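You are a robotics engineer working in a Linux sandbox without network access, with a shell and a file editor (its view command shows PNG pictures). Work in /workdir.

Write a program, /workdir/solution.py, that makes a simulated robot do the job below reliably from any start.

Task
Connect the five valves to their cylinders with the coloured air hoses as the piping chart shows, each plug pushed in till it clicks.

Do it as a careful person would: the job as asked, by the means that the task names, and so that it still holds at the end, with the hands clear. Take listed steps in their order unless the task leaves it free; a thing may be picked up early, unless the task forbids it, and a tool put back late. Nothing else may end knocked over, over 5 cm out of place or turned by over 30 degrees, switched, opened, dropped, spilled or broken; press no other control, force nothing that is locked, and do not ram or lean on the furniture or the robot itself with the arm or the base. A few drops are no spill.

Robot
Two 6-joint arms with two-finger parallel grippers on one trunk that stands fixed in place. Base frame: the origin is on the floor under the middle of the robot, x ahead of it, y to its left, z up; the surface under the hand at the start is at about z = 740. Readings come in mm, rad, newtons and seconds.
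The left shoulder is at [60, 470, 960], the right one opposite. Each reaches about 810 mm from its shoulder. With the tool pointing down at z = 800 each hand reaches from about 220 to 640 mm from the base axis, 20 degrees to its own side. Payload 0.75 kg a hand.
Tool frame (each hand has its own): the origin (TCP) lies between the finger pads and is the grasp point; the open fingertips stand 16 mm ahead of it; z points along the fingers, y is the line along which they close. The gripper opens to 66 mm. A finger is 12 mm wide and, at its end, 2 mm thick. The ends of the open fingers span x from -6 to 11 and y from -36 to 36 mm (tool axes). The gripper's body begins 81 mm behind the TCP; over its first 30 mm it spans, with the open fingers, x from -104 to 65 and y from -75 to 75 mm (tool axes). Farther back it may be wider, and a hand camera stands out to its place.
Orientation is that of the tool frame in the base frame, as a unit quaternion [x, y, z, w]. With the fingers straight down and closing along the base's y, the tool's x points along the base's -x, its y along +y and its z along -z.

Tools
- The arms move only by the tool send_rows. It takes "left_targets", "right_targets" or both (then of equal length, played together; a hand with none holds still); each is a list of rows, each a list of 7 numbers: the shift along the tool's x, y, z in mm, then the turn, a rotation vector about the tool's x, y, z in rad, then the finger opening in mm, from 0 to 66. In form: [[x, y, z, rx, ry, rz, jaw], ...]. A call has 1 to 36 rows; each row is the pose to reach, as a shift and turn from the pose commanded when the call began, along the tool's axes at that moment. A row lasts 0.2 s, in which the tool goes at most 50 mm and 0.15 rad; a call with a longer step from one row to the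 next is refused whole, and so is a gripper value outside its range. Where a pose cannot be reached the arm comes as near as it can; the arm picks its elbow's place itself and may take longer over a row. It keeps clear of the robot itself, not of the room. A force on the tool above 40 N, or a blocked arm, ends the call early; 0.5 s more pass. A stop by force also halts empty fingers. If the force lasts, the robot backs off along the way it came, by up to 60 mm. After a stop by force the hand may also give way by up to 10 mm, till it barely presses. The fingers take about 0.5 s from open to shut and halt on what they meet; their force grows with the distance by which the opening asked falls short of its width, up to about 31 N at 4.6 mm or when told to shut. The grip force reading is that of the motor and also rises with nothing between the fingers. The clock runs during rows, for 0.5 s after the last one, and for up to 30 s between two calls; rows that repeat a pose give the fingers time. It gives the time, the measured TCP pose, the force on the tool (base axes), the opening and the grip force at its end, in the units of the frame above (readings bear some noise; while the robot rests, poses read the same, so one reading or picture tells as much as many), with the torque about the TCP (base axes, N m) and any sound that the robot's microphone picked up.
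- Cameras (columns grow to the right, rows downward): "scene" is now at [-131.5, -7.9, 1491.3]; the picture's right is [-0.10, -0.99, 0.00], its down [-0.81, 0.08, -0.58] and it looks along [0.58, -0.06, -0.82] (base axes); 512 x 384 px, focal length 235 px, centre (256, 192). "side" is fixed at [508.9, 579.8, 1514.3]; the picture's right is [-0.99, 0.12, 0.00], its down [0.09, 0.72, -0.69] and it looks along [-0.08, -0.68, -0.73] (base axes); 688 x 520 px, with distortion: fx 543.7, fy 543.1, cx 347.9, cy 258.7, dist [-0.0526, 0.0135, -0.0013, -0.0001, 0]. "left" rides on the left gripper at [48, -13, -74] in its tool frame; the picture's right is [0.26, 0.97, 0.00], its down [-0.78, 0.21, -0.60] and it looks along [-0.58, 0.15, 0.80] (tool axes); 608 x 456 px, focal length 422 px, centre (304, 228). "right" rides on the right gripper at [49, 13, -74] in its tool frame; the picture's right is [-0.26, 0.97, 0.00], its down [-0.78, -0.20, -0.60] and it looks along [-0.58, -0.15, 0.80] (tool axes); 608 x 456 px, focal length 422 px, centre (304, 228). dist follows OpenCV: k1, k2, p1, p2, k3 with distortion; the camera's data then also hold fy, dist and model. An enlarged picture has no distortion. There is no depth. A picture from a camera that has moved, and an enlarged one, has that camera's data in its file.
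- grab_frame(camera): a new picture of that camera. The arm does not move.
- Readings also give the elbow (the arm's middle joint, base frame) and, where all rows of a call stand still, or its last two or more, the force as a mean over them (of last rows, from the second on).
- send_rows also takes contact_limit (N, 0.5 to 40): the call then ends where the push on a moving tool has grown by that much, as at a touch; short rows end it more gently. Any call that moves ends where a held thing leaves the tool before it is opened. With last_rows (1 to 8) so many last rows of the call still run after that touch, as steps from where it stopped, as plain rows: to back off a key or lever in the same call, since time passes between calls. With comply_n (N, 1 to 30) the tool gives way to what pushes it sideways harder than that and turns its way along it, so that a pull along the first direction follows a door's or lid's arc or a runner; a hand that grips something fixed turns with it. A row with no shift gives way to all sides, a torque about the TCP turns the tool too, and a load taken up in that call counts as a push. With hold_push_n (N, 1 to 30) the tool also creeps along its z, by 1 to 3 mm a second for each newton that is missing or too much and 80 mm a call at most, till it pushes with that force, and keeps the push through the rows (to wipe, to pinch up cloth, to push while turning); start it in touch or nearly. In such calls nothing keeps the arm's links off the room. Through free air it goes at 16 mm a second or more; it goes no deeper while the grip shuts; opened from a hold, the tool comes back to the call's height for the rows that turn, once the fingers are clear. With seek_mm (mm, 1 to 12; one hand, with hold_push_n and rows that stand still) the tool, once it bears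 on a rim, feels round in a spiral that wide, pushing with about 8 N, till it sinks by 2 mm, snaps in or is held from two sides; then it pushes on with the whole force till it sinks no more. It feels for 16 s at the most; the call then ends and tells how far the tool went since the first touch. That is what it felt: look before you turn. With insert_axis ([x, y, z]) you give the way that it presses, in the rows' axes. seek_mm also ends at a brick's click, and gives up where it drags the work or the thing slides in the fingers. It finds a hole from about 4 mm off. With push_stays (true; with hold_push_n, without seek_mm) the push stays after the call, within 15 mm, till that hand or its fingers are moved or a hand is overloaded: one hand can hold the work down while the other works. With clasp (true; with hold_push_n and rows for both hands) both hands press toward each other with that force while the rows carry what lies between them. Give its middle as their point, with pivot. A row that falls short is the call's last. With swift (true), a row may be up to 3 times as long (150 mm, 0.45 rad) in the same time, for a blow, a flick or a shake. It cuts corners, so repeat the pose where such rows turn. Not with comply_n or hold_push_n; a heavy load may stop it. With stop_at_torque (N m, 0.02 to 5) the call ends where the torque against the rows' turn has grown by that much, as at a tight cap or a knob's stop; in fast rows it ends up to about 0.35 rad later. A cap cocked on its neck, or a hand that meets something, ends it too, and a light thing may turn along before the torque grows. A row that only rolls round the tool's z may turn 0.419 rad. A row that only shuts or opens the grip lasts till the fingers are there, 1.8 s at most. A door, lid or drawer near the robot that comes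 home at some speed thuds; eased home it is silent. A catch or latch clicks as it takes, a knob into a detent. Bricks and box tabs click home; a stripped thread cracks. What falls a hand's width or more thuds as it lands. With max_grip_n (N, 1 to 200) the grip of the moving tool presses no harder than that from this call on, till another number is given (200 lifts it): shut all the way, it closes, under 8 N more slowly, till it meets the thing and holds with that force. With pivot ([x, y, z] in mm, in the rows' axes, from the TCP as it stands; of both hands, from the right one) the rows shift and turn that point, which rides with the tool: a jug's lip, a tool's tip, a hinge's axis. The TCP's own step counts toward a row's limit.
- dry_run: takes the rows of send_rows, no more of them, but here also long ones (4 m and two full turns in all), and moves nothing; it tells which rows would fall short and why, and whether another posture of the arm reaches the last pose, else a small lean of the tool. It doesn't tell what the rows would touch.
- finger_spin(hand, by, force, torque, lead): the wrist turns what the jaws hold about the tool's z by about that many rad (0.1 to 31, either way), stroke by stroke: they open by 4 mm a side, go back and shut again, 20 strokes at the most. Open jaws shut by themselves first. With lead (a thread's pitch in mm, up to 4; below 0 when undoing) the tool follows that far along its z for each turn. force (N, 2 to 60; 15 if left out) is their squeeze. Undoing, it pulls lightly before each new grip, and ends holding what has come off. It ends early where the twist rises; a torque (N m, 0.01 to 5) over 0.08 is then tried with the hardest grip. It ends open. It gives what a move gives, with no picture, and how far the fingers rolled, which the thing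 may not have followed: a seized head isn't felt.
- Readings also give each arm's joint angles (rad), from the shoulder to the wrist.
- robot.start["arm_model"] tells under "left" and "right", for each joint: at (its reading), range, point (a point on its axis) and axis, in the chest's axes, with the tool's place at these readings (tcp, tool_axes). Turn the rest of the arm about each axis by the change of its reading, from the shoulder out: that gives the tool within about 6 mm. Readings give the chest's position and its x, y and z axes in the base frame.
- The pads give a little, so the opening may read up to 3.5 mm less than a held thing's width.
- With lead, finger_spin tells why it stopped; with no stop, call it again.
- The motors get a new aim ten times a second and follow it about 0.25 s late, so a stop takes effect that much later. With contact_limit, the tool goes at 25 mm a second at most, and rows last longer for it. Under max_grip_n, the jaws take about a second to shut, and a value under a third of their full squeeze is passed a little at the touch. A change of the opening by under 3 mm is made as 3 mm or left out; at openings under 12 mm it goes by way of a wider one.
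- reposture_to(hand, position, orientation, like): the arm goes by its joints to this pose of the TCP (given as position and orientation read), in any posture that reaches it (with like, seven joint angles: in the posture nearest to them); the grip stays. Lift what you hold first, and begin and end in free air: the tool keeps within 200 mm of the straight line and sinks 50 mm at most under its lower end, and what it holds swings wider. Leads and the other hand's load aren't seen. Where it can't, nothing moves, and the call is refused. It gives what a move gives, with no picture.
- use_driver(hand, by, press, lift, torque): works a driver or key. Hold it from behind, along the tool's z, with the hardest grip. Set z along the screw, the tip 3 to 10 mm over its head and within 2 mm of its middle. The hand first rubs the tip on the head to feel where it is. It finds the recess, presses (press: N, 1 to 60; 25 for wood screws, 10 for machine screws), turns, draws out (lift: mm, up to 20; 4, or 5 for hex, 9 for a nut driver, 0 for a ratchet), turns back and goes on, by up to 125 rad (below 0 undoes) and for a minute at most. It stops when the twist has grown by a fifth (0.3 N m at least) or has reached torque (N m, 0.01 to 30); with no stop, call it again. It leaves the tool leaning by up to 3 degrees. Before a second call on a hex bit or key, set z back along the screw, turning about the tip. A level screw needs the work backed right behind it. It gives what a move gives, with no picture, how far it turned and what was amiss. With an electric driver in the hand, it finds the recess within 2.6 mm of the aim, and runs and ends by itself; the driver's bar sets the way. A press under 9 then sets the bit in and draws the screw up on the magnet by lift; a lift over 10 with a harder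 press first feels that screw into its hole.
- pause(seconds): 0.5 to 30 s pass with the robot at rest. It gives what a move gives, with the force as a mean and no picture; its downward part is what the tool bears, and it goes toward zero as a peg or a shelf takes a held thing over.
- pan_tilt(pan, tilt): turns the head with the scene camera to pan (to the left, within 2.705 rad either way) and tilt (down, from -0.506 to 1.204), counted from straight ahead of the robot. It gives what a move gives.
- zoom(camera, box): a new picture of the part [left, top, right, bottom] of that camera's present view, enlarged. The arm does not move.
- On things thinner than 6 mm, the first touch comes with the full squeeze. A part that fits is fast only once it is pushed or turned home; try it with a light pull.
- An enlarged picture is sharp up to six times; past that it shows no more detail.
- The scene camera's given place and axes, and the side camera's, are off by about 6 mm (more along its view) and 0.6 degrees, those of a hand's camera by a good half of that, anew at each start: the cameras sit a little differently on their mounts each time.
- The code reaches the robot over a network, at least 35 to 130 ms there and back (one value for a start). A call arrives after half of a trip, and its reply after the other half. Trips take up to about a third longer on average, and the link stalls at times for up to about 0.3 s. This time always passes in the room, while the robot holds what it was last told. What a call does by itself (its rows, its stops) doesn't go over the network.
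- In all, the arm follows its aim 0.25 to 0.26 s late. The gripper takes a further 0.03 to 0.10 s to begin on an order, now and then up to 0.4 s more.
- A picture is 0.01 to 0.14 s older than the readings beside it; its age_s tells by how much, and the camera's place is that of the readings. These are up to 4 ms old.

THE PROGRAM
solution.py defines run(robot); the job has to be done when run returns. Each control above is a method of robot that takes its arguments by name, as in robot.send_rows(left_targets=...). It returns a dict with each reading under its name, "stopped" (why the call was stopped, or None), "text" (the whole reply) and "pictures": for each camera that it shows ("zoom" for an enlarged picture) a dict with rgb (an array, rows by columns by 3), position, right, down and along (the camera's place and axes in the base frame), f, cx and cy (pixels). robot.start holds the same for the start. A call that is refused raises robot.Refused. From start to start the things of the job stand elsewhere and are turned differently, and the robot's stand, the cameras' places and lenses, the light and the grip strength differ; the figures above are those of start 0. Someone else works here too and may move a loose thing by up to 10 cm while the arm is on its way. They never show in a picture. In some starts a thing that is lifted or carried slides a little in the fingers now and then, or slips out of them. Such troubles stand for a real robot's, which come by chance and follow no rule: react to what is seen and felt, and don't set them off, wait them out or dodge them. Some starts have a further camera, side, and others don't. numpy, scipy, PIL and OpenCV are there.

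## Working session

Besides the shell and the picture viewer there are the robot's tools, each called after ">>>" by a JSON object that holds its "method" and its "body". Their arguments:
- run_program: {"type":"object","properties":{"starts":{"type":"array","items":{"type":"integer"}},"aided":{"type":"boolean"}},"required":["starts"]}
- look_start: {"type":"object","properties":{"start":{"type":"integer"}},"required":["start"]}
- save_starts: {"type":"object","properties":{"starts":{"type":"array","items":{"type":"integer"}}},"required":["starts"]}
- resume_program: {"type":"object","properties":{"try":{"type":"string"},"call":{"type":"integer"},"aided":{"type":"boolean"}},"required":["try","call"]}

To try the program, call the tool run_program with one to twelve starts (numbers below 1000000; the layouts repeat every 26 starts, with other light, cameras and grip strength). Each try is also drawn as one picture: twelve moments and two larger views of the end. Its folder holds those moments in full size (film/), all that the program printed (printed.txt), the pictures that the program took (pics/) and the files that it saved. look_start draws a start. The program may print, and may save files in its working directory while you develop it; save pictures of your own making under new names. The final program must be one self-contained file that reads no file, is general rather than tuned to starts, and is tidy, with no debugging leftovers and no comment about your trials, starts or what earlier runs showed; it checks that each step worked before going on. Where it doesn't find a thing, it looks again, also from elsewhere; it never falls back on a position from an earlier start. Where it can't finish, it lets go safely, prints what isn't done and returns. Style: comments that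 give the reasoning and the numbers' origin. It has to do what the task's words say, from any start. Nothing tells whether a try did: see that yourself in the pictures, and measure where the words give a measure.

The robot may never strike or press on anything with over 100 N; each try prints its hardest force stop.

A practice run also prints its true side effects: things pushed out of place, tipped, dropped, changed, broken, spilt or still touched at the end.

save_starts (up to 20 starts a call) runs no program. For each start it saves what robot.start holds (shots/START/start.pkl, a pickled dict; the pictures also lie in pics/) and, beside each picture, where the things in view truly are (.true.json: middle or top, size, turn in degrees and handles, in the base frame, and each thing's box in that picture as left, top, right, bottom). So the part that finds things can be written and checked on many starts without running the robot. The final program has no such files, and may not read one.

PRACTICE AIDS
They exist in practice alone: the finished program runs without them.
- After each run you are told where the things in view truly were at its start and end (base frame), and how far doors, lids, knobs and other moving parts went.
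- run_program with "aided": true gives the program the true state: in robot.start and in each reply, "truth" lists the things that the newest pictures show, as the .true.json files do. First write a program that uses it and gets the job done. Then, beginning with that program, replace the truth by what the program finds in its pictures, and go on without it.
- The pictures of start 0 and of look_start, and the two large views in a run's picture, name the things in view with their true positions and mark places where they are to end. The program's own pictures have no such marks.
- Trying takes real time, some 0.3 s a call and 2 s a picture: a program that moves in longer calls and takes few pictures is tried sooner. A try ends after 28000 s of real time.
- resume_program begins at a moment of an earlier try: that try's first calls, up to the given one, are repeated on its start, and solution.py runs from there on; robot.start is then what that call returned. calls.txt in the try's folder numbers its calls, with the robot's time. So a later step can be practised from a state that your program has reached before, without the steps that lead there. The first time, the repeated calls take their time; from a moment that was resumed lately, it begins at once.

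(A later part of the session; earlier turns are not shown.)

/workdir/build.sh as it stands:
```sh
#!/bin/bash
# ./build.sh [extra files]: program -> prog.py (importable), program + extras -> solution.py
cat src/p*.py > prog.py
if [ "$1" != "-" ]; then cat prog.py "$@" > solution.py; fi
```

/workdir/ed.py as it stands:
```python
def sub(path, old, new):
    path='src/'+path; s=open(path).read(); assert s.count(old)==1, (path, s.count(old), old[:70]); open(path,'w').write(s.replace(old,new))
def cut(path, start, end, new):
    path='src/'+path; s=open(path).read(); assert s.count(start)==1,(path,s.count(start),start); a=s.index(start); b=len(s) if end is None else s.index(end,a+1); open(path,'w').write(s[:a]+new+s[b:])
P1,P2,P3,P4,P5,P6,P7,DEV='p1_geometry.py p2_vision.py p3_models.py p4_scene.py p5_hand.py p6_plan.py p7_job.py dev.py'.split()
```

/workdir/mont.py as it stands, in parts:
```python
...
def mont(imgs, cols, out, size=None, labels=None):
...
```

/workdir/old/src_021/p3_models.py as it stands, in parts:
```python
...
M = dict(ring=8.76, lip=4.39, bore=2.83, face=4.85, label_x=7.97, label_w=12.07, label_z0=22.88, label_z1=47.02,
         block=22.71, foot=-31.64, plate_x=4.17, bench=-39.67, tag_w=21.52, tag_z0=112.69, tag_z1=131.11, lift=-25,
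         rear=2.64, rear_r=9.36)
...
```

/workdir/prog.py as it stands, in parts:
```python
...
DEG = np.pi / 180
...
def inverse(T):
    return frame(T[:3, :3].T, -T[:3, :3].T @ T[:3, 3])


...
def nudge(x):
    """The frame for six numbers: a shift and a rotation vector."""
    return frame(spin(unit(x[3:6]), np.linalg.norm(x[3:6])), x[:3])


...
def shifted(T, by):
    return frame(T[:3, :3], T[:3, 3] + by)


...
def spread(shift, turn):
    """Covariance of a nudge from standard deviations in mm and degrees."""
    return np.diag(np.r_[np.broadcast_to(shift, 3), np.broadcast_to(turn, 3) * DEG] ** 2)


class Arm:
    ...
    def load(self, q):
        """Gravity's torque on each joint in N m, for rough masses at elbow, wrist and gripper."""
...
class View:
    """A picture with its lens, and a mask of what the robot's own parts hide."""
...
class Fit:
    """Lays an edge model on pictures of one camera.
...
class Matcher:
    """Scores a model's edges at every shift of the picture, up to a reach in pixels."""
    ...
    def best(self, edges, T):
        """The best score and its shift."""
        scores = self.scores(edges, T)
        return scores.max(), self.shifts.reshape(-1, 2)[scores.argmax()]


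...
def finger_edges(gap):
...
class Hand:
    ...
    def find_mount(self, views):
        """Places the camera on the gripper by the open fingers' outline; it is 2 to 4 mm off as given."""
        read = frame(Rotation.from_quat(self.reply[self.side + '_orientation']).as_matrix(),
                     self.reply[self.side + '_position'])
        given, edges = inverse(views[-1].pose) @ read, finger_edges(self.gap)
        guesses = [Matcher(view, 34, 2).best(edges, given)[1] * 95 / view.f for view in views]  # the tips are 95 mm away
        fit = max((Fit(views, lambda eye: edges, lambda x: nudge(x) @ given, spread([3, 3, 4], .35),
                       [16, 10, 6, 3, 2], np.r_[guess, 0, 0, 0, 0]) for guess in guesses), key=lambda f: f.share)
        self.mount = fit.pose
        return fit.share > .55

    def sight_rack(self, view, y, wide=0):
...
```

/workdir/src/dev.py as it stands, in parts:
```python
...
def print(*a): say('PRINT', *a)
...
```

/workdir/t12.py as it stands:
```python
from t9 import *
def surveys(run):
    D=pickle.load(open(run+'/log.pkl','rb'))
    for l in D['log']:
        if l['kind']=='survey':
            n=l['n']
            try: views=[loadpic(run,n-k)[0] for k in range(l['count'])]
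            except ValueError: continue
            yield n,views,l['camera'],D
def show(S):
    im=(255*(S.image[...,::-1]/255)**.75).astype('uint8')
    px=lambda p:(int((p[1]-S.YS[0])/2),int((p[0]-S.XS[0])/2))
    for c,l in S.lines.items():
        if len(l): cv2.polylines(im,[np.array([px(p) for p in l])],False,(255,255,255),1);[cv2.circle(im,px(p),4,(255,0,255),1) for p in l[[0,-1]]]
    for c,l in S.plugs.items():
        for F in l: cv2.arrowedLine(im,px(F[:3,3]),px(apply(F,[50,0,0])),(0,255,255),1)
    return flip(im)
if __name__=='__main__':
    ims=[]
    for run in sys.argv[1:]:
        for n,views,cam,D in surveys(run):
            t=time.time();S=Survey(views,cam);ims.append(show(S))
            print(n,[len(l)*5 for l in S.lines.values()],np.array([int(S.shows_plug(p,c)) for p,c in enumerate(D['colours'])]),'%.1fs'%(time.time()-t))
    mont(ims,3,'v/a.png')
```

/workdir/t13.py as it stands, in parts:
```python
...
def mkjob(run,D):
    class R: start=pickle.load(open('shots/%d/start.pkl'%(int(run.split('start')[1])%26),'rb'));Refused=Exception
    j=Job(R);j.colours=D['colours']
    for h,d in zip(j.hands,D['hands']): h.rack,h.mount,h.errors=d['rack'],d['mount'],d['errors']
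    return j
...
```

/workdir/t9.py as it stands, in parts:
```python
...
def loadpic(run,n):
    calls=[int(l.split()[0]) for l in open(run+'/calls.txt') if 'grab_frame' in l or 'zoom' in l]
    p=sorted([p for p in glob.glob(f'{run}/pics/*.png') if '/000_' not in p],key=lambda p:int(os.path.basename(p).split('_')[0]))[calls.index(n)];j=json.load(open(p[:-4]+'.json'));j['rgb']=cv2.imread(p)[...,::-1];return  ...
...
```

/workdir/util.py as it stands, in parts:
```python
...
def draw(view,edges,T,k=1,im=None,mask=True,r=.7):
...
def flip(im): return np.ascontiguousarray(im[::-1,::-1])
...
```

View /workdir/v/a.png

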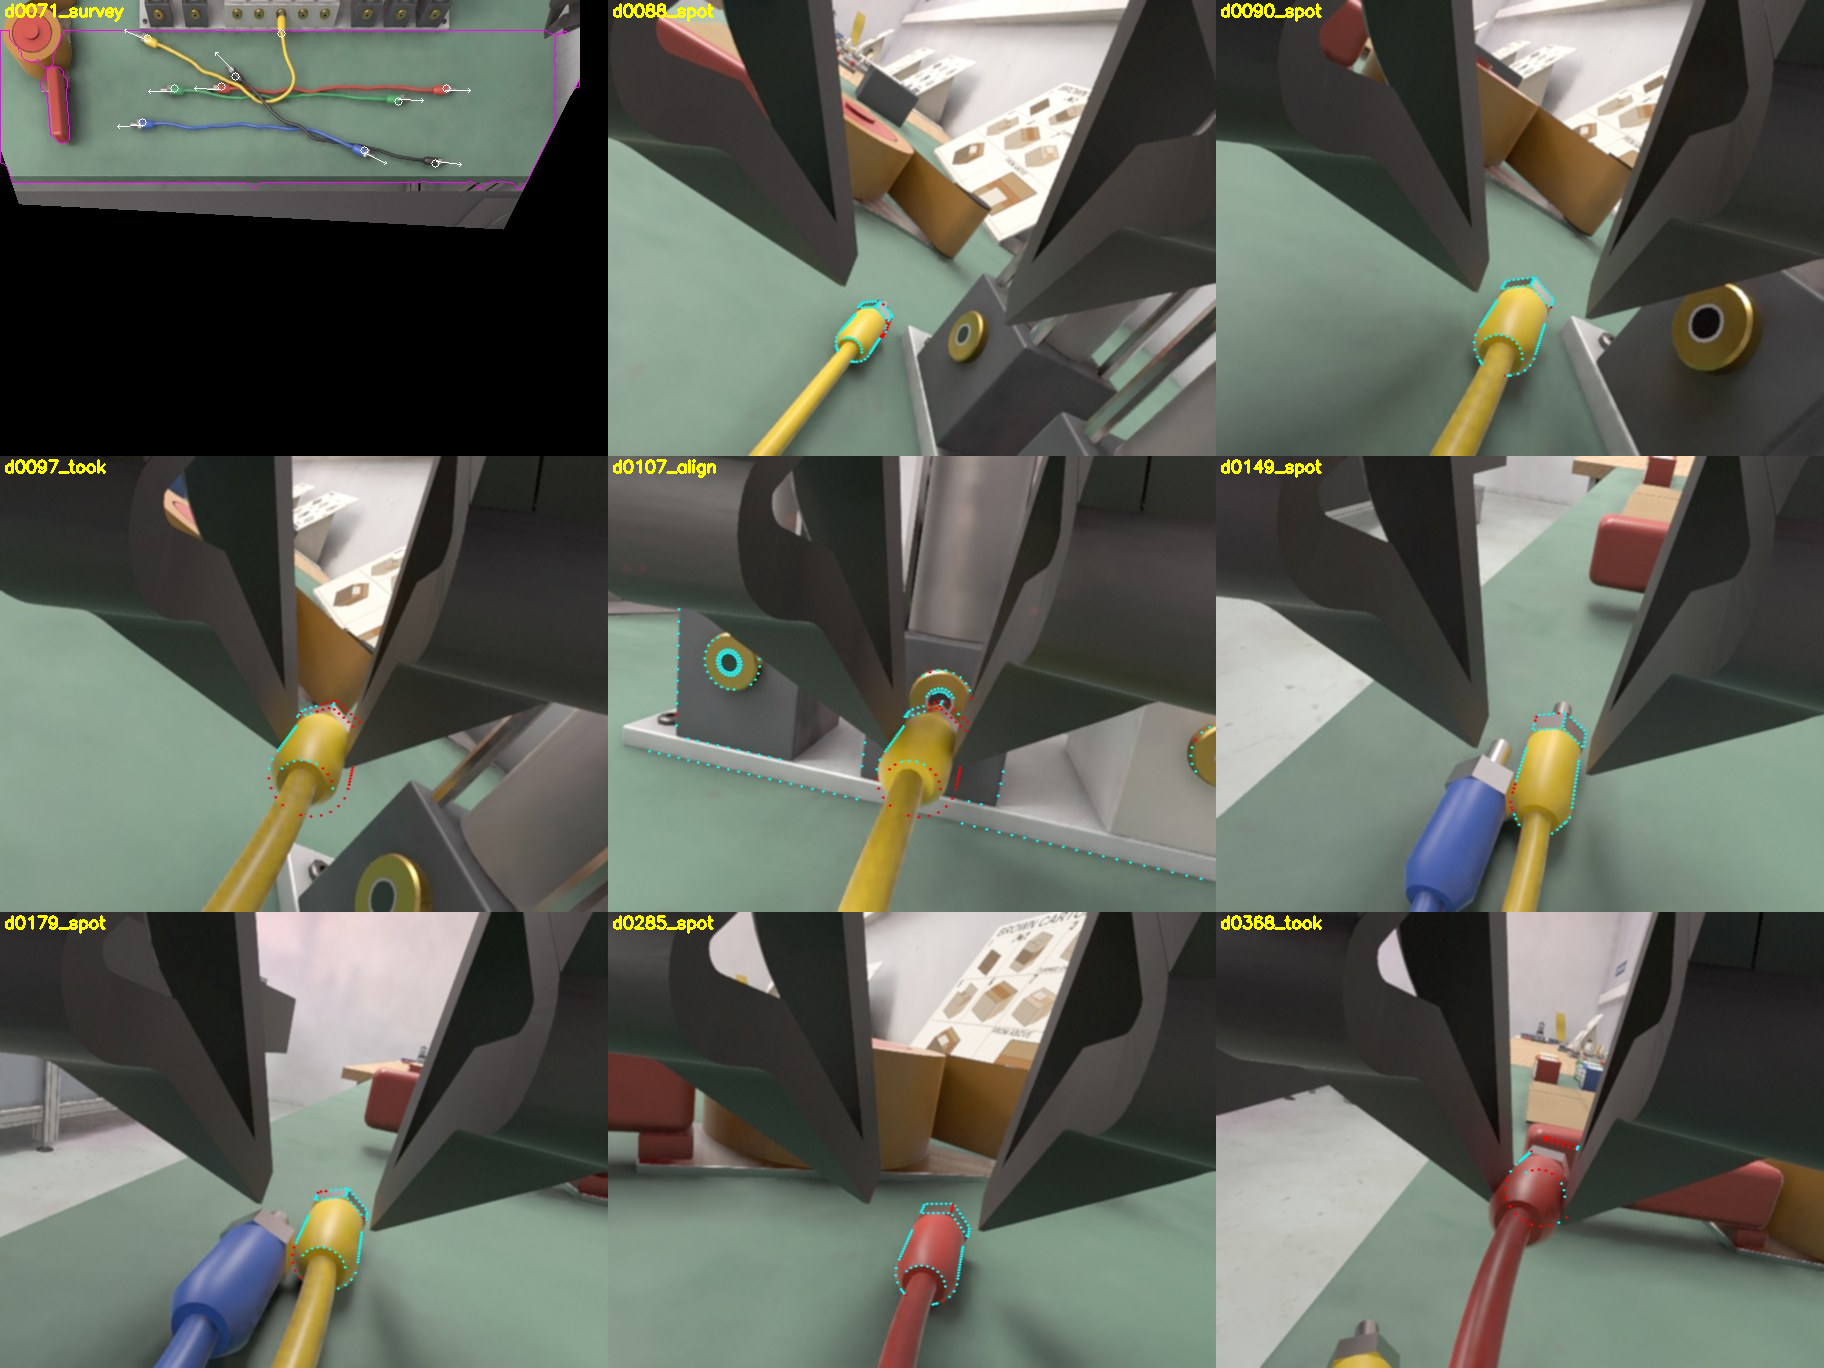

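```bash
cd /workdir && cat t9.py | head -30; python3 -c "
import pickle,numpy as np
from prog import *
np.set_printoptions(precision=2,suppress=True,linewidth=200)
import glob
for side in (0,1):
  for r in sorted(glob.glob('runs/022_start*')):
    D=pickle.load(open(r+'/log.pkl','rb'))
    h=D['hands'][side];M=inverse(h['mount']);print(r[9:],h['side'],M[:3,3],Rotation.from_matrix(M[:3,:3]).as_rotvec()/DEG)
"; cat src/p2_vision.py
```

```text
from util import *
import sys,json,os
def loadpic(run,n):
    calls=[int(l.split()[0]) for l in open(run+'/calls.txt') if 'grab_frame' in l or 'zoom' in l]
    p=sorted([p for p in glob.glob(f'{run}/pics/*.png') if '/000_' not in p],key=lambda p:int(os.path.basename(p).split('_')[0]))[calls.index(n)];j=json.load(open(p[:-4]+'.json'));j['rgb']=cv2.imread(p)[...,::-1];return View(j),p.split('_')[-1][:-4]
def cases(run):
    D=pickle.load(open(run+'/log.pkl','rb'));gap={};out={}
    for l in D['log']:
        if l['kind']=='move': gap[l['side']]=l['gap']
        if l['kind']=='plugfit' and l['n'] not in out:
            v,side=loadpic(run,l['n']);h=[h for h in D['hands'] if h['side']==side][0];held=gap[side]<18
            for s in ([1 if side=='right' else -1] if held else (-1,1)): v.hide(apply(h['mount'],finger_hull(gap[side],s)),2 if held else 4)
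            out[l['n']]=dict(l,view=v,held=held,mount=h['mount'],side=side,gap=gap[side])
    return out
def crop(view,colour,T,k=2,txt='',half=75):
    im=draw(view,lambda e:plug_edges(e,colour),T,k,mask=False,r=1.);c=(view.pixels(apply(T,[-5,0,0]))*k).astype(int)
    im=flip(cv2.getRectSubPix(im,(2*half*k,2*half*k),(float(c[0]),float(c[1]))));cv2.putText(im,txt,(3,292),0,.5,(255,255,255),1);return im
if __name__=='__main__':
    C=cases(sys.argv[1]);ims=[]
    for n in map(int,sys.argv[2:]):
        c=C[n];t=time.time()
        prior=spread([4,.4,2.5],[40,3,.7]) if c['held'] else spread([5,3,3],[40,1.5,5])
        T=c['T']
        if c['held']:
            h=inverse(c['mount'])@T;x=unit(h[:3,0]*(1,0,1));z=np.cross(x,Y);T=c['mount']@frame(np.c_[x,Y,z],h[:3,3]*(1,0,1))
        f=fit_plug(c['view'],c['colour'],T,prior);d=numbers(inverse(c['T'])@f.pose);h=inverse(c['mount'])@f.pose
        print(n,c['colour'],'%.2f %.2f'%(f.share,f.score),'old %.2f'%c['share'],d[:3],'%.1fs'%(time.time()-t),(apply(h,GRIP*X),'tip',apply(h,TIP*X),'lean %.1f skew %.1f roll %.0f'%(np.arctan2(h[2,0],-h[0,0])/DEG,np.arcsin(h[1,0])/DEG,f.x[3]/DEG%60)) if c['held'] else '')
        ims.append(crop(c['view'],c['colour'],f.pose,txt='%d %.2f'%(n,f.share)))
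    mont(ims,6,'v/a.png')
start0 left [ 46.32 -14.67 -71.81] [-31.21 -24.    72.36]
start10 left [ 48.59 -11.1  -71.7 ] [-31.45 -24.02  72.01]
start11 left [ 48.    -7.53 -73.48] [-31.3  -24.16  72.3 ]
start12 left [ 52.46 -10.81 -73.8 ] [-31.14 -23.98  73.32]
start2 left [ 48.24 -10.24 -72.92] [-31.52 -23.77  72.28]
start3 left [ 50.16 -14.87 -75.86] [-31.16 -23.82  72.61]
start4 left [ 52.72 -13.71 -77.23] [-31.07 -23.87  72.04]
start5 left [ 51.33  -6.36 -71.29] [-31.54 -23.8   73.94]
start6 left [ 51.48  -9.26 -70.8 ] [-31.45 -23.95  73.84]
start7 left [ 47.28 -12.24 -74.12] [-31.61 -23.72  72.31]
start8 left [ 47.63 -15.17 -75.27] [-31.4  -23.83  72.63]
start9 left [ 49.74 -15.56 -76.04] [-31.43 -24.    72.4 ]
start0 right [ 50.52  13.91 -75.49] [-25.64 -33.73 100.7 ]
start10 right [ 50.11  15.84 -76.43] [-25.69 -33.81 100.73]
start11 right [ 50.37  12.27 -69.75] [-25.47 -33.58 100.72]
start12 right [ 50.55  17.92 -74.62] [-25.67 -33.87 100.85]
start2 right [ 43.92  15.   -69.47] [-25.83 -33.85 100.66]
start3 right [ 45.73   9.61 -74.45] [-25.45 -33.52 101.09]
start4 right [ 46.48  13.22 -73.8 ] [-25.76 -33.84 100.76]
start5 right [ 47.82  12.19 -72.01] [-25.86 -33.5  101.13]
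start6 right [ 52.25  12.89 -78.16] [-25.94 -33.62 100.66]
start7 right [ 50.97   9.64 -76.12] [-25.88 -33.58 100.92]
start8 right [ 47.55  13.49 -73.38] [-25.74 -33.51 101.08]
start9 right [ 51.84  12.38 -76.85] [-25.58 -33.95 100.62]


# ---------------------------------------------------------------- fitting edge models to pictures

# Weights of red, green and blue that rise across an edge; ANY takes a change of any kind.
BRIGHT = np.ones(3) / 3
BRASS = np.array([.5, .5, -1])
PAPER = np.array([2.3, .3, -1.6])  # warm white on bluish grey
GREENISH = np.array([-1., 2, -1])
ANY = np.zeros(3)


def sample(image, uv):
    """Values at pixel coordinates in which the first pixel spans 0 to 1."""
    grid = (np.asarray(uv, np.float32) - .5).reshape(-1, uv.shape[-2] if uv.ndim > 2 else 1, 2)
    values = cv2.remap(image, grid[..., 0], grid[..., 1], cv2.INTER_LINEAR, borderMode=cv2.BORDER_REPLICATE)
    return values.reshape(uv.shape[:-1] + image.shape[2:])


class View:
    """A picture with its lens, and a mask of what the robot's own parts hide."""

    def __init__(self, picture):
        self.rgb = cv2.GaussianBlur(np.asarray(picture['rgb'], np.float32)[..., :3], (0, 0), .7)
        self.f = float(picture['f'])
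        self.centre = np.array([picture['cx'], picture['cy']], float)
        self.size = np.array(self.rgb.shape[1::-1])
        axes = np.array([picture['right'], picture['down'], picture['along']], float).T
        self.pose = frame(nearest_rotation(axes), picture['position'])
        self.hidden = np.zeros(self.rgb.shape[:2], np.uint8)

    def pixels(self, points):
        return self.centre + self.f * points[..., :2] / np.maximum(points[..., 2:], 1.)

    def margin(self, uv):
        return np.minimum(uv, self.size - uv).min(-1)

    def outline(self, points, image, value, grow=0):
        """Paints the convex hull of points (camera frame), grown by some pixels."""
        hull = cv2.convexHull(np.clip(16 * (self.pixels(points) - .5), -1e5, 1e5).astype(np.int32))
        cv2.fillConvexPoly(image, hull, value, shift=4)
        if grow:
            cv2.polylines(image, [hull], True, value, 2 * grow, shift=4)

    def hide(self, points, grow):
        self.outline(points, self.hidden, 255, grow)


class Edges:
    """Points on the edges of a model.

    Each has a tangent, a side toward which the weighted colour rises, the model's accuracy
    there (mm) and the least step that counts (as a share of the brightness).
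    """

    def __init__(self):
        self.rows = []

    def add(self, points, tangents, sides, weights, accuracy, least):
        n = len(points)
        self.rows.append(np.c_[points, np.broadcast_to(tangents, (n, 3)), np.broadcast_to(sides, (n, 3)),
                               np.tile([*weights, accuracy, least], (n, 1))])

    def line(self, a, b, side, *rest, pitch=2.5):
        a, b = np.array(a, float), np.array(b, float)
        n = max(2, int(np.linalg.norm(b - a) / pitch))
        self.add(a + np.outer((np.arange(n) + .5) / n, b - a), unit(b - a), side, *rest)

    def table(self):
        return np.vstack(self.rows)


POINT, TANGENT, SIDE, WEIGHTS = (np.s_[:, i:i + 3] for i in (0, 3, 6, 9))
ACCURACY, LEAST = np.s_[:, 12], np.s_[:, 13]


def project_edges(view, edges, T):
    """The edges in sight, with their pixels, their normals and the pixels per mm."""
    points = apply(T, edges[POINT])
    uv = view.pixels(points)
    tangent, side = (view.pixels(points + .1 * edges[k] @ T[:3, :3].T) - uv for k in (TANGENT, SIDE))
    normal = tangent[:, ::-1] * [1, -1]
    normal *= (np.sign((normal * side).sum(1)) / (np.linalg.norm(normal, axis=1) + 1e-9))[:, None]
    seen = (points[:, 2] > 25) & (view.margin(uv) > 4) & (sample(view.hidden, uv) == 0)
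    return edges[seen], uv[seen], normal[seen], view.f / points[seen, 2]


def rise(steps, weights):
    """The weighted size of colour steps."""
    if weights.ndim == 1:
        return steps @ weights if weights.any() else np.sqrt(np.einsum('...i,...i', steps, steps)) / 1.7
    return np.where(weights.any(-1), (steps * weights).sum(-1), np.linalg.norm(steps, axis=-1) / 1.7)


def find_edges(view, edges, uv, normal, reach):
    """How far along its normal each edge shows in the picture, and whether it shows at all."""
    half = int(np.ceil(2 * reach)) + 6
    t = np.arange(-half, half + 1) * .5
    line = uv[:, None] + t[:, None] * normal[:, None]
    profile = sum(sample(view.rgb, line + k * normal[:, None, ::-1] * [1, -1]) for k in (-1, 0, 1)) / 3
    mean = (profile[:, :-2] + profile[:, 1:-1] + profile[:, 2:]) / 3
    ahead, behind, t = mean[:, 4:], mean[:, :-4], t[3:-3]
    # The peak is taken on the plain step: dividing by the brightness would drag it to the dark side.
    step = rise(ahead - behind, edges[WEIGHTS][:, None])
    strength = (step / ((ahead + behind).mean(-1) / 2 + 10) / edges[LEAST][:, None])[:, 1:-1]
    peak = (step[:, 1:-1] >= step[:, :-2]) & (step[:, 1:-1] > step[:, 2:]) & (strength > 1)
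    score = peak * (np.minimum(strength, 4) * np.exp(-(t[1:-1] / (reach + .5)) ** 2) + 1e-4 * strength)
    k, rows = score.argmax(1) + 1, np.arange(len(edges))
    a, b, c = step[rows, k - 1], step[rows, k], step[rows, k + 1]
    return t[k] + .25 * (a - c) / np.minimum(a - 2 * b + c, -1e-6), score.max(1) > 0


class Fit:
    """Lays an edge model on pictures of one camera.

    `pose(x)` takes the model to the camera's frame, x has the covariance `prior` about zero,
    and `model(eye)` gives the edges as seen from a point. The search narrows through `reaches`
    (pixels). `info` is what the pictures alone tell about x, `share` the part of the edges met.
    """

    def __init__(self, views, model, pose, prior, reaches, x=None):
        self.x = np.zeros(len(prior)) if x is None else np.array(x, float)
        self.info, self.met = 0 * prior, np.zeros(0, bool)
        self.firmness = np.linalg.inv(prior)
        probes = np.diag(np.sqrt(np.diag(prior)) * 1e-3)
        for reach in reaches:
            T = pose(self.x)
            edges, near = model(inverse(T)[:3, 3]), [pose(self.x + e) for e in probes]
            rows = [self.measure(view, edges, T, near, reach) for view in views]
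            miss, found, noise, slopes = (np.concatenate(column) for column in zip(*rows))
            if len(miss) < 4:
                self.met = np.zeros(len(miss), bool)
                break
            self.solve(miss, found, noise, slopes / np.diag(probes), reach)
        self.pose = pose(self.x)
        self.cov = np.linalg.inv(self.info + self.firmness)
        self.count = int(self.met.sum())
        self.share = self.count / max(len(self.met), 1)

    @staticmethod
    def measure(view, edges, T, near, reach):
        edges, uv, normal, scale = project_edges(view, edges, T)
        if not len(edges):
            return np.zeros(0), np.zeros(0, bool), np.zeros(0), np.zeros((0, len(near)))
        miss, found = find_edges(view, edges, uv, normal, reach)
        slopes = [((view.pixels(apply(N, edges[POINT])) - uv) * normal).sum(1) for N in near]
        return miss, found, np.hypot(edges[ACCURACY] * scale, .25), np.array(slopes).T

    def solve(self, miss, found, noise, J, reach):
        """Weighted least squares that trusts far misses less and less."""
        step = np.zeros(len(self.x))
        for slack in reach / np.array([2, 4, 8, 8]):
            doubt = ((J @ step - miss) / np.maximum(1.5 * noise, slack)) ** 2
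            # Neighbouring points err together, so four of them count as one.
            weight = found / (1 + doubt) ** 2 / np.maximum(noise, slack / 2) ** 2 / 4
            self.info = J.T @ (weight[:, None] * J)
            step = np.linalg.solve(self.info + self.firmness, J.T @ (weight * miss) - self.firmness @ self.x)
        self.x = self.x + step
        self.met = found & (abs(J @ step - miss) < 2.5 * noise)


class Matcher:
    """Scores a model's edges at every shift of the picture, up to a reach in pixels."""

    def __init__(self, view, reach, stride=1):
        self.view, self.reach, self.stride, self.maps = view, reach, stride, {}
        smooth = cv2.GaussianBlur(view.rgb, (0, 0), .6 + stride / 2)
        scale = 4 * (view.hidden == 0) / (smooth.mean(-1) + 10)
        self.slopes = [g * np.float32(scale[..., None]) for g in np.gradient(smooth, axis=(1, 0))]
        steps = np.arange(-reach, reach + 1, stride)
        self.shifts = np.stack(np.meshgrid(steps, steps), -1)

    def response(self, weights, least, direction):
        """How well each pixel shows an edge of one kind whose normal points in one of 24 directions."""
        key = weights, least, direction
        if key not in self.maps:
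            (du, dv), c, s = self.slopes, float(np.cos(direction * np.pi / 12)), float(np.sin(direction * np.pi / 12))
            along, across = (rise(g, np.float32(weights)) for g in (c * du + s * dv, c * dv - s * du))
            # Strong edges count a little more, which centres the match on them.
            strength = np.maximum(along - 1.5 * abs(across), 0) / float(least)
            self.maps[key] = np.pad(strength / (strength + 1), self.reach)
        return self.maps[key]

    def scores(self, edges, T):
        edges, uv, normal, _ = project_edges(self.view, edges, T)
        total, span = np.zeros(self.shifts.shape[:2], np.float32), 2 * self.reach + 1
        directions = np.round(np.arctan2(normal[:, 1], normal[:, 0]) * 12 / np.pi).astype(int) % 24
        for (u, v), weights, least, direction in zip(uv.astype(int).tolist(), edges[WEIGHTS].tolist(),
                                                     edges[LEAST].tolist(), directions.tolist()):
            response = self.response(tuple(weights), least, direction if any(weights) else direction % 12)
            total += response[v:v + span:self.stride, u:u + span:self.stride]
        return total / max(len(edges), 20)

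    def best(self, edges, T):
        """The best score and its shift."""
        scores = self.scores(edges, T)
        return scores.max(), self.shifts.reshape(-1, 2)[scores.argmax()]
```

```bash
cd /workdir && cat > t14.py <<'EOF'
from t9 import *
ims=[]
for r,side,n in (('5','left',15),('6','left',15),('12','left',15),('3','left',15),('10','left',15),('11','left',15)):
    run='runs/022_start'+r;D=pickle.load(open(run+'/log.pkl','rb'));h=[h for h in D['hands'] if h['side']==side][0]
    v,s=loadpic(run,n);gap=[l['gap'] for l in D['log'] if l['kind']=='move' and l['side']==side and l['n']<n][-1]
    print(r,s,gap);ims.append(flip(draw(v,finger_edges(gap),h['mount'],1,r=1.)))
mont(ims,3,'v/a.png')
EOF
python3 t14.py
```

```text
5 left 66.0
6 left 65.9
12 left 65.9
3 left 66.0
10 left 65.9
11 left 66.1
```

View /workdir/v/a.png

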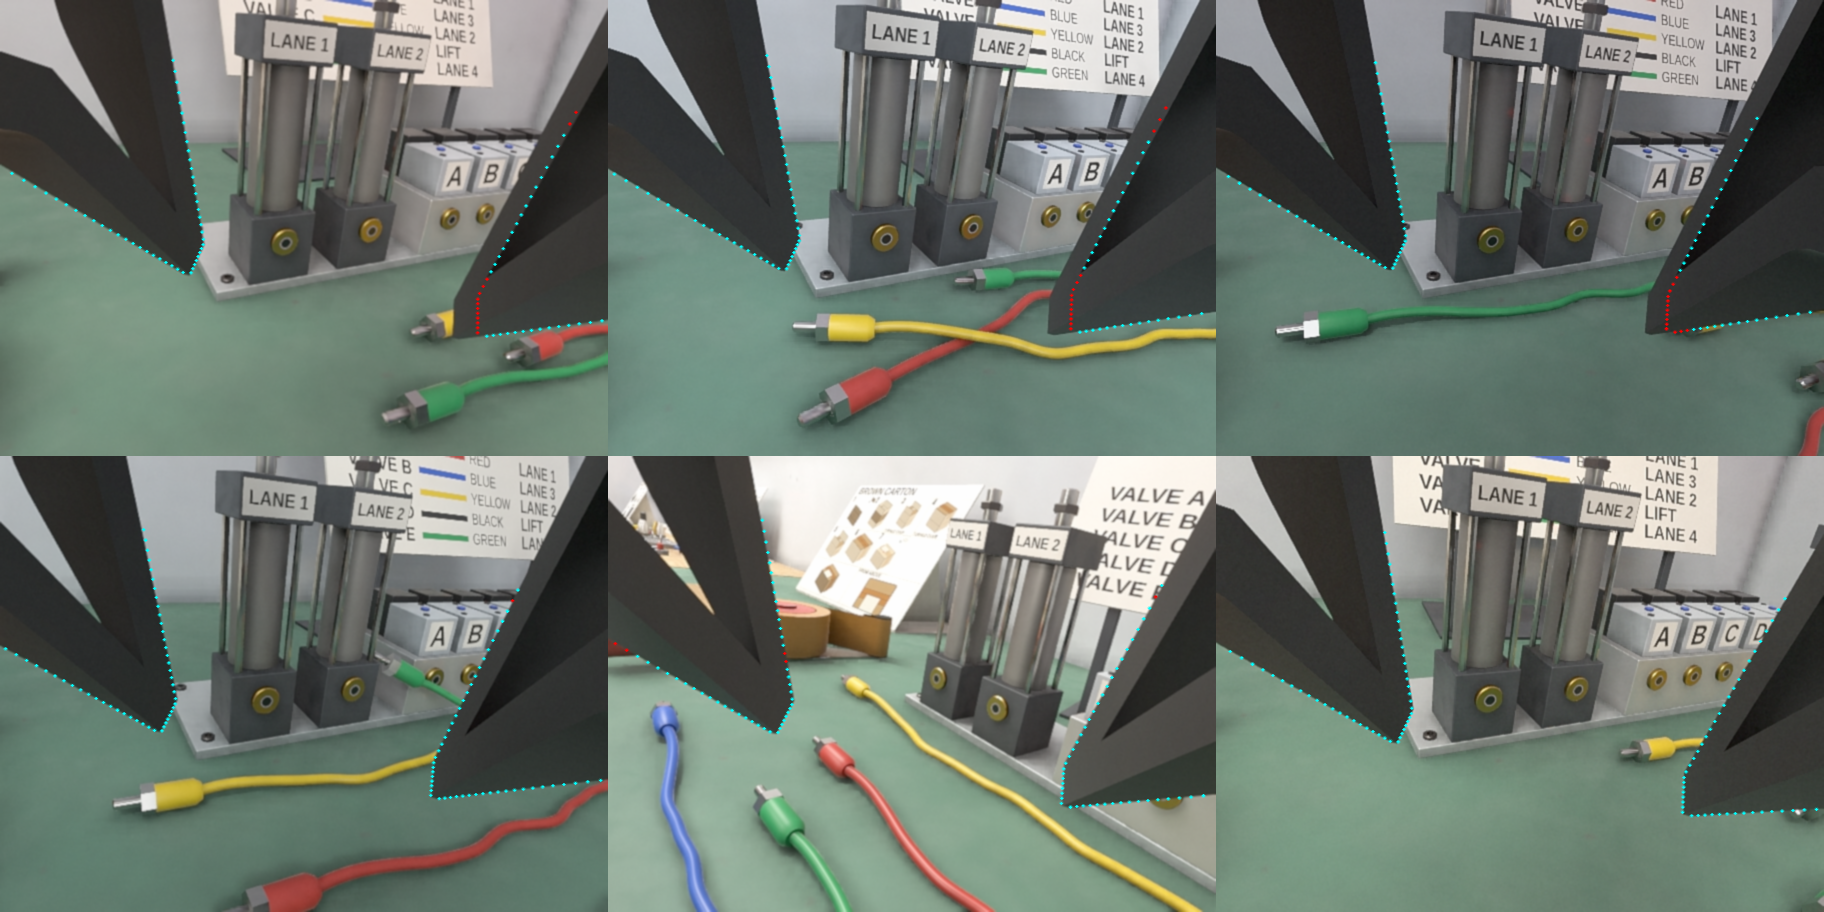

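```bash
cd /workdir && python3 - <<'EOF'
from ed import *
sub(P5,'''        guesses = [Matcher(view, 34, 2).best(edges, given)[1] * 95 / view.f for view in views]  # the tips are 95 mm away
        fit = max((Fit(views, lambda eye: edges, lambda x: nudge(x) @ given, spread([3, 3, 4], .35),
                       [16, 10, 6, 3, 2], np.r_[guess, 0, 0, 0, 0]) for guess in guesses), key=lambda f: f.share)
        self.mount = fit.pose
        return fit.share > .55
''','''        matchers, fits = [Matcher(view, 44, 2) for view in views], []
        # At a wrong distance a rib of one finger passes for its outline, so each distance is tried.
        for farther in range(-10, 11, 2):
            scores = sum(matcher.scores(edges, shifted(given, farther * Z)) for matcher in matchers)
            shift = matchers[0].shifts.reshape(-1, 2)[scores.argmax()] * 95 / views[0].f  # the tips are 95 mm away
            fits.append(Fit(views, lambda eye: edges, lambda x: nudge(x) @ given, spread([3, 3, 4], .35),
                            [12, 8, 5, 3, 2], np.r_[shift, farther, 0, 0, 0]))
        fit = max(fits, key=lambda fit: fit.share)
        self.mount = fit.pose
        self.dbg = [f.share for f in fits]
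        return fit.share > .75
''')
EOF
./build.sh - ; cat > t14.py <<'EOF'
from t13 import *
for run in sorted(glob.glob('runs/022_start*')):
    D=pickle.load(open(run+'/log.pkl','rb'));j=mkjob(run,D)
    for h,ns in zip(j.hands,((9,11,13,15),(19,21,23,25))):
        old=h.mount;views=[]
        for n in ns:
            try: v,s=loadpic(run,n)
            except Exception: continue
            if s!=h.side: continue
            T=v.pose
            views.append(v)
        # given mount from start
        p=j.robot.start['pictures'][h.side];views[-1].pose=View(p).pose
        for k in (2,len(views)):
            vs=views[-k:] if k==len(views) else views[:1]+views[-1:]
            t=time.time();h.find_mount(vs);M=inverse(h.mount);print(run[9:],h.side,k,M[:3,3],Rotation.from_matrix(M[:3,:3]).as_rotvec()/DEG,'d %.2f'%np.linalg.norm(M[:3,3]-inverse(old)[:3,3]),(np.array(h.dbg)*100).astype(int),'%.1fs'%(time.time()-t))
EOF
python3 t14.py
```

```text
start0 left 2 [ 46.22 -14.83 -71.81] [-31.23 -23.89  72.34] d 0.18 [86 86 97 97 97 97 97 97 97 97 97] 0.5s
start0 left 4 [ 46.26 -14.87 -71.77] [-31.29 -23.9   72.33] d 0.22 [79 80 93 93 93 93 93 93 93 93 93] 0.9s
start0 right 2 [ 50.49  13.77 -75.61] [-25.64 -33.63 100.69] d 0.18 [50 66 66 66 86 86 86 86 86 86 86] 0.5s
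start0 right 4 [ 50.5   13.97 -75.49] [-25.6  -33.75 100.71] d 0.07 [68 69 69 89 89 89 89 89 89 89 89] 0.9s
start10 left 2 [ 48.47 -11.09 -71.79] [-31.38 -23.92  72.04] d 0.15 [84 84 94 94 94 94 94 94 94 46 49] 0.5s
start10 left 4 [ 48.54 -11.19 -71.77] [-31.47 -23.93  72.01] d 0.13 [76 76 90 90 90 90 90 90 91 47 38] 0.9s
start10 right 2 [ 50.14  15.67 -76.49] [-25.76 -33.73 100.71] d 0.18 [35 36 70 70 84 84 84 84 84 84 84] 0.5s
start10 right 4 [ 50.17  15.72 -76.43] [-25.76 -33.78 100.72] d 0.13 [68 49 75 75 88 88 88 88 88 88 88] 0.9s
start11 left 2 [ 47.87  -7.57 -73.58] [-31.23 -24.05  72.31] d 0.17 [73 84 97 97 97 97 97 97 97 97 96] 0.5s
start11 left 4 [ 47.97  -7.56 -73.5 ] [-31.29 -24.13  72.3 ] d 0.05 [78 78 78 93 93 93 93 93 93 93 79] 0.9s
start11 right 2 [ 50.37  12.22 -69.8 ] [-25.48 -33.54 100.72] d 0.07 [57 90 90 90 90 90 90 63 90 90 90] 0.5s
start11 right 4 [ 50.37  12.3  -69.73] [-25.46 -33.6  100.72] d 0.04 [63 90 90 90 90 90 80 90 64 64 39] 0.9s
start12 left 2 [ 54.61 -14.44 -80.76] [-31.03 -23.89  72.11] d 8.14 [85 54 86 86 44 85 85 85 68 96 96] 0.5s
start12 left 4 [ 54.58 -14.57 -80.72] [-31.08 -23.84  72.09] d 8.16 [84 56 84 84 59 84 84 84 91 91 91] 0.9s
start12 right 2 [ 50.52  17.73 -74.72] [-25.69 -33.74 100.83] d 0.22 [41 30 77 77 77 87 87 87 87 62 59] 0.5s
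start12 right 4 [ 50.55  17.94 -74.61] [-25.67 -33.88 100.85] d 0.02 [36 81 81 81 81 89 89 89 89 89 89] 0.9s
start2 left 2 [ 48.26  -9.99 -73.03] [-31.39 -23.85  72.32] d 0.27 [84 62 96 96 96 96 96 96 96 96 96] 0.5s
start2 left 4 [ 48.23 -10.2  -72.94] [-31.5  -23.78  72.29] d 0.04 [71 71 92 92 92 92 92 92 93 64 93] 0.8s
start2 right 2 [ 43.81  14.83 -69.62] [-25.79 -33.67 100.66] d 0.25 [85 85 85 85 85 78 61 61 61 60 61] 0.2s
start2 right 4 [ 43.91  14.92 -69.6 ] [-25.81 -33.78 100.66] d 0.15 [90 90 90 90 90 90 90 75 90 62 61] 0.6s
start3 left 2 [ 50.13 -14.93 -75.83] [-31.18 -23.79  72.59] d 0.08 [46 61 61 85 63 99 99 99 99 99 99] 0.3s
start3 left 4 [ 50.12 -14.97 -75.85] [-31.19 -23.76  72.6 ] d 0.11 [42 42 79 79 79 93 93 93 93 93 93] 0.6s
start3 right 2 [ 45.77   9.61 -74.48] [-25.47 -33.54 101.08] d 0.05 [85 86 86 86 85 85 86 86 85 85 85] 0.3s
start3 right 4 [ 45.7    9.68 -74.45] [-25.4  -33.54 101.1 ] d 0.07 [61 89 89 89 89 89 89 89 88 85 86] 0.6s
start4 left 2 [ 52.7  -13.79 -77.21] [-31.1  -23.83  72.04] d 0.08 [66 60 80 80 80 91 91 91 91 91 91] 0.3s
start4 left 4 [ 52.68 -13.78 -77.24] [-31.08 -23.82  72.04] d 0.07 [77 41 77 77 77 90 90 90 90 90 90] 0.6s
start4 right 2 [ 46.41  13.14 -73.87] [-25.73 -33.75 100.76] d 0.12 [67 86 86 86 86 86 86 86 86 86 86] 0.3s
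start4 right 4 [ 46.46  13.2  -73.85] [-25.74 -33.82 100.77] d 0.05 [70 90 90 90 90 90 90 90 91 74 75] 0.5s
start5 left 2 [ 53.84 -10.07 -79.13] [-31.38 -23.67  72.64] d 9.03 [95 46 57 87 66 95 95 95 95 95 95] 0.3s
start5 left 4 [ 53.82 -10.17 -79.07] [-31.44 -23.63  72.64] d 9.02 [41 44 63 63 64 91 91 91 91 91 91] 0.5s
start5 right 2 [ 47.74  12.2  -72.1 ] [-25.77 -33.46 101.12] d 0.13 [69 87 88 87 87 88 88 87 87 87 88] 0.2s
start5 right 4 [ 47.8   12.26 -72.  ] [-25.82 -33.53 101.14] d 0.08 [71 89 89 89 89 89 89 64 65 66 66] 0.4s
start6 left 2 [ 53.74 -12.81 -77.89] [-31.29 -23.91  72.58] d 8.24 [71 71 59 85 71 71 92 92 92 92 92] 0.2s
start6 left 4 [ 53.7  -12.91 -77.87] [-31.34 -23.86  72.58] d 8.25 [63 63 47 78 78 64 89 89 89 89 89] 0.4s
start6 right 2 [ 52.2   12.91 -78.23] [-25.89 -33.59 100.66] d 0.09 [47 47 66 86 86 86 86 86 86 86 86] 0.2s
start6 right 4 [ 52.24  12.89 -78.17] [-25.93 -33.62 100.66] d 0.01 [64 64 64 88 88 88 88 88 88 88 88] 0.4s
start7 left 2 [ 47.27 -11.97 -74.24] [-31.44 -23.81  72.33] d 0.30 [83 83 83 88 88 88 88 88 88 88 88] 0.2s
start7 left 4 [ 47.28 -12.29 -74.1 ] [-31.64 -23.7   72.3 ] d 0.05 [78 78 78 88 88 88 88 88 88 88 63] 0.5s
start7 right 2 [ 50.87   9.65 -76.23] [-25.78 -33.52 100.93] d 0.15 [51 57 65 89 89 89 89 89 89 89 89] 0.3s
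start7 right 4 [ 50.96   9.66 -76.11] [-25.86 -33.59 100.92] d 0.02 [69 69 89 89 89 89 89 89 89 89 89] 0.5s
start8 left 2 [ 47.64 -15.11 -75.3 ] [-31.36 -23.86  72.63] d 0.07 [68 86 63 64 96 96 96 96 96 96 96] 0.2s
start8 left 4 [ 47.59 -15.23 -75.27] [-31.41 -23.79  72.63] d 0.07 [60 85 85 65 93 93 93 93 93 93 93] 0.4s
start8 right 2 [ 47.51  13.48 -73.44] [-25.7  -33.49 101.07] d 0.07 [75 75 84 84 84 84 84 84 76 73 74] 0.2s
start8 right 4 [ 47.53  13.49 -73.42] [-25.72 -33.5  101.08] d 0.05 [80 80 88 88 88 88 88 89 67 66 66] 0.4s
start9 left 2 [ 49.71 -15.46 -76.11] [-31.35 -24.01  72.41] d 0.13 [46 62 88 88 88 96 96 96 96 96 96] 0.3s
start9 left 4 [ 49.73 -15.54 -76.06] [-31.41 -24.    72.4 ] d 0.03 [46 45 83 83 83 92 92 92 92 92 92] 0.4s
start9 right 2 [ 51.86  12.14 -76.98] [-25.64 -33.82 100.6 ] d 0.27 [47 67 67 84 84 84 84 84 84 84 84] 0.2s
start9 right 4 [ 51.84  12.41 -76.85] [-25.57 -33.96 100.62] d 0.02 [65 69 69 87 87 87 87 87 87 87 87] 0.5s
```

```bash
cd /workdir && sed -i 's/for farther in range(-10, 11, 2):/for farther in range(-8, 17, 2):/' src/p5_hand.py && sed -i '/self.dbg = /d' src/p5_hand.py && for s in 9 10; do echo "== $s"; grep -E "TAKE|LAY|PRINT|NONE|STOP|SEATED" runs/022_start$s/dev.txt | grep -v "PRINT.*stopped" | cut -c1-125 | head -60; done
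```

```text
== 9
[31 57s] TAKE left yellow LANE 2 [-31.1 201.7 -31.3] yaw 90 pitch 0.0 lean 0 roll 36 back  crowd 0.00
[41 72s] LAY [-145.   241.7  -31.3] yaw 90 pitch 0.0
[49 83s] TAKE right yellow VALVE C [ -32.3 -191.5  -31.3] yaw -73 pitch 0.0 lean 40 roll 24   crowd 0.00
[86 132s] SEATED
[90 137s] TAKE left yellow LANE 2 [-125.6  359.8  -31.3] yaw 79 pitch 0.0 lean 40 roll 0   crowd 0.00
[126 184s] SEATED
[130 188s] TAKE right green LANE 4 [-140.  -257.4  -31.3] yaw -101 pitch 0.0 lean 40 roll 0   crowd 0.00
[166 239s] SEATED
[170 242s] TAKE left black VALVE D [-114.3  322.5  -31.3] yaw 78 pitch 0.0 lean 40 roll 0   crowd 0.00
[202 284s] STOPPED stopped in row 3 (left hand): the arm was blocked; the commanded pose is now the measured one
[206 290s] SEATED
[210 295s] TAKE right green VALVE E [-192.8   85.   -31.3] yaw 96 pitch 0.0 lean 40 roll 0   crowd 0.00
[247 347s] SEATED
[251 351s] TAKE right black LIFT [-241.3 -234.9  -31.3] yaw -70 pitch 0.0 lean 40 roll -12   crowd 0.64
[291 404s] SEATED
[295 410s] TAKE right red VALVE A [-131.1 -279.   -31.3] yaw -61 pitch 0.0 lean 40 roll 0   crowd 0.60
[309 433s] STOPPED stopped in row 3 (right hand): the arm was blocked; the commanded pose is now the measured one
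[311 435s] LAY [-120.    21.3  -31.3] yaw -8 pitch 0.0
[313 439s] STOPPED stopped in row 4 (right hand): the arm was blocked; the commanded pose is now the measured one
[319 446s] TAKE left red LANE 1 [-281.9  202.3  -31.3] yaw 143 pitch 0.0 lean 15 roll 0  BARE crowd 0.00
[330 470s] LAY [-205.   202.3  -31.3] yaw 93 pitch 0.0
[339 495s] TAKE left red LANE 1 [-241.   338.   -31.3] yaw -91 pitch 0.0 lean 0 roll 0   crowd 0.00
[349 511s] LAY [-205.   258.   -31.3] yaw -91 pitch 0.0
[357 520s] TAKE left red LANE 1 [-217.4  267.6  -31.3] yaw -107 pitch 0.0 lean 40 roll 0   crowd 0.00
[359 527s]  spot NONE
[397 579s] SEATED
[401 583s] TAKE right blue LANE 3 [-234.3 -287.5  -31.3] yaw -75 pitch 0.0 lean 40 roll -12   crowd 0.00
[438 636s] SEATED
[442 640s] TAKE right blue VALVE B [-204.   164.   -31.3] yaw 86 pitch 0.0 lean 40 roll 0   crowd 0.00
[479 691s] SEATED
== 10
[31 48s] TAKE left yellow LANE 2 [-34.3 315.6 -31.3] yaw 86 pitch 0.0 lean 0 roll 0 back  crowd 0.00
[41 65s] LAY [-115.   315.6  -31.3] yaw 86 pitch 0.0
[49 75s] TAKE left yellow LANE 2 [-124.   316.   -31.3] yaw 90 pitch 0.0 lean 40 roll 0   crowd 0.00
[103 143s] SEATED
[107 147s] TAKE right yellow VALVE C [ -24.8 -131.   -31.3] yaw -39 pitch 0.0 lean 40 roll 0   crowd 0.00
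[143 194s] SEATED
[147 198s] TAKE left red LANE 1 [-118.9  198.8  -31.3] yaw 94 pitch 0.0 lean 40 roll -24   crowd 0.00
[156 216s] PRINT Setback with the red hose for LANE 1: the fingers shut to 11 mm
[163 227s] TAKE right red VALVE A [-101.  -254.   -31.3] yaw -90 pitch 0.0 lean 40 roll 0   crowd 0.00
[235 313s] SEATED
[239 317s] TAKE left red LANE 1 [-131.3  388.7  -31.3] yaw -114 pitch 0.0 lean 40 roll 18 back  crowd 0.00
[249 334s] LAY [-145.   268.7  -31.3] yaw -114 pitch 0.0
[257 345s] TAKE left red LANE 1 [-215.6  371.3  -31.3] yaw 82 pitch 0.0 lean 40 roll 0   crowd 0.00
[295 397s] SEATED
[299 401s] TAKE right green LANE 4 [-159.2 -298.2  -31.3] yaw -91 pitch 0.0 lean 40 roll 0   crowd 0.00
[354 470s] SEATED
[358 474s] TAKE right green VALVE E [-217.2  111.5  -31.3] yaw 93 pitch 0.0 lean 40 roll 0   crowd 0.00
[395 526s] SEATED
[399 530s] TAKE right black LIFT [-202.9 -386.6  -31.3] yaw -82 pitch 0.0 lean 40 roll 0   crowd 0.00
[408 544s] STOPPED stopped in row 1 (right hand): the force on the tool passed its limit at 40 N (the readings are from after
[415 554s] TAKE right black VALVE D [-226.9   65.1  -31.3] yaw 90 pitch 0.0 lean 40 roll 0   crowd 0.00
[457 614s] SEATED
[461 618s] TAKE right black LIFT [-226.2 -373.2  -31.3] yaw -89 pitch 0.0 lean 40 roll 0   crowd 0.00
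[498 670s] SEATED
[502 674s] TAKE right blue LANE 3 [-238.4 -166.1  -31.3] yaw -83 pitch 0.0 lean 40 roll 0   crowd 0.00
[536 722s] SEATED
[540 726s] TAKE right blue VALVE B [-273.7  151.1  -31.3] yaw 106 pitch 0.0 lean 40 roll 0   crowd 0.00
[593 794s] STOPPED stopped in row 1 (right hand): the arm was blocked; the commanded pose is now the measured one
[595 797s] STOPPED stopped in row 3 (right hand): the force on the tool passed its limit at 40 N (the readings are from after
[601 804s] TAKE left blue VALVE B [-48.3  40.  -31.3] yaw 2 pitch 0.0 lean 15 roll 0  BARE crowd 0.00
[610 817s] PRINT Setback with the blue hose for VALVE B: the fingers shut to 0 mm
[617 826s] TAKE left blue VALVE B [-47.8  43.3 -31.3] yaw 0 pitch 0.0 lean 15 roll 0  BARE crowd 0.00
[626 839s] PRINT Setback with the blue hose for VALVE B: the fingers shut to 0 mm
[633 848s] TAKE left blue VALVE B [-47.6  43.2 -31.3] yaw 0 pitch 0.0 lean 15 roll 0  BARE crowd 0.00
[642 861s] PRINT Setback with the blue hose for VALVE B: the fingers shut to 0 mm
[649 870s] TAKE left blue VALVE B [-62.8  43.5 -31.3] yaw 4 pitch 0.0 lean 15 roll 0  BARE crowd 0.00
[658 884s] PRINT Setback with the blue hose for VALVE B: the fingers shut to 0 mm
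[665 893s] TAKE left blue VALVE B [-63.5  42.4 -31.3] yaw 6 pitch 0.0 lean 15 roll 0  BARE crowd 0.00
[674 906s] PRINT Setback with the blue hose for VALVE B: the fingers shut to 0 mm
[681 915s] TAKE left blue VALVE B [-63.9  43.  -31.3] yaw 6 pitch 0.0 lean 15 roll 0  BARE crowd 0.00
[690 928s] PRINT Setback with the blue hose for VALVE B: the fingers shut to 0 mm
[697 937s] TAKE left blue VALVE B [-63.9  42.4 -31.3] yaw 7 pitch 0.0 lean 15 roll 0  BARE crowd 0.00
[706 950s] PRINT Setback with the blue hose for VALVE B: the fingers shut to 0 mm
[713 959s] TAKE right blue VALVE B [-78.9  40.7 -31.3] yaw 14 pitch 0.0 lean 15 roll 0  BARE crowd 0.00
[722 972s] PRINT Setback with the blue hose for VALVE B: the fingers shut to 1 mm
[729 981s] TAKE right blue VALVE B [-78.9  40.3 -31.3] yaw 15 pitch 0.0 lean 15 roll 0  BARE crowd 0.00
[738 994s] PRINT Setback with the blue hose for VALVE B: the fingers shut to 1 mm
[745 1003s] TAKE right blue VALVE B [-79.1  40.3 -31.3] yaw 15 pitch 0.0 lean 15 roll 0  BARE crowd 0.00
[754 1016s] PRINT Setback with the blue hose for VALVE B: the fingers shut to 1 mm
[761 1025s] TAKE right blue VALVE B [-78.4  39.7 -31.3] yaw 15 pitch 0.0 lean 15 roll 0  BARE crowd 0.00
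[770 1039s] PRINT Setback with the blue hose for VALVE B: the fingers shut to 1 mm
[777 1048s] TAKE right blue VALVE B [-93.5  36.4 -31.3] yaw 25 pitch 0.0 lean 15 roll 0  BARE crowd 0.00
[786 1061s] PRINT Setback with the blue hose for VALVE B: the fingers shut to 2 mm
[793 1069s] TAKE right blue VALVE B [-93.6  36.6 -31.3] yaw 26 pitch 0.0 lean 15 roll 0  BARE crowd 0.00
[802 1082s] PRINT Setback with the blue hose for VALVE B: the fingers shut to 1 mm
[809 1090s] TAKE right blue VALVE B [-93.9  37.  -31.3] yaw 26 pitch 0.0 lean 15 roll 0  BARE crowd 0.00
[818 1103s] PRINT Setback with the blue hose for VALVE B: the fingers shut to 2 mm
[825 1112s] TAKE right blue VALVE B [-93.8  36.8 -31.3] yaw 26 pitch 0.0 lean 15 roll 0  BARE crowd 0.00
[834 1125s] PRINT Setback with the blue hose for VALVE B: the fingers shut to 2 mm
[841 1133s] TAKE right blue VALVE B [-142.6    2.3  -31.3] yaw 48 pitch 0.0 lean 0 roll 0  BARE crowd 0.00
```

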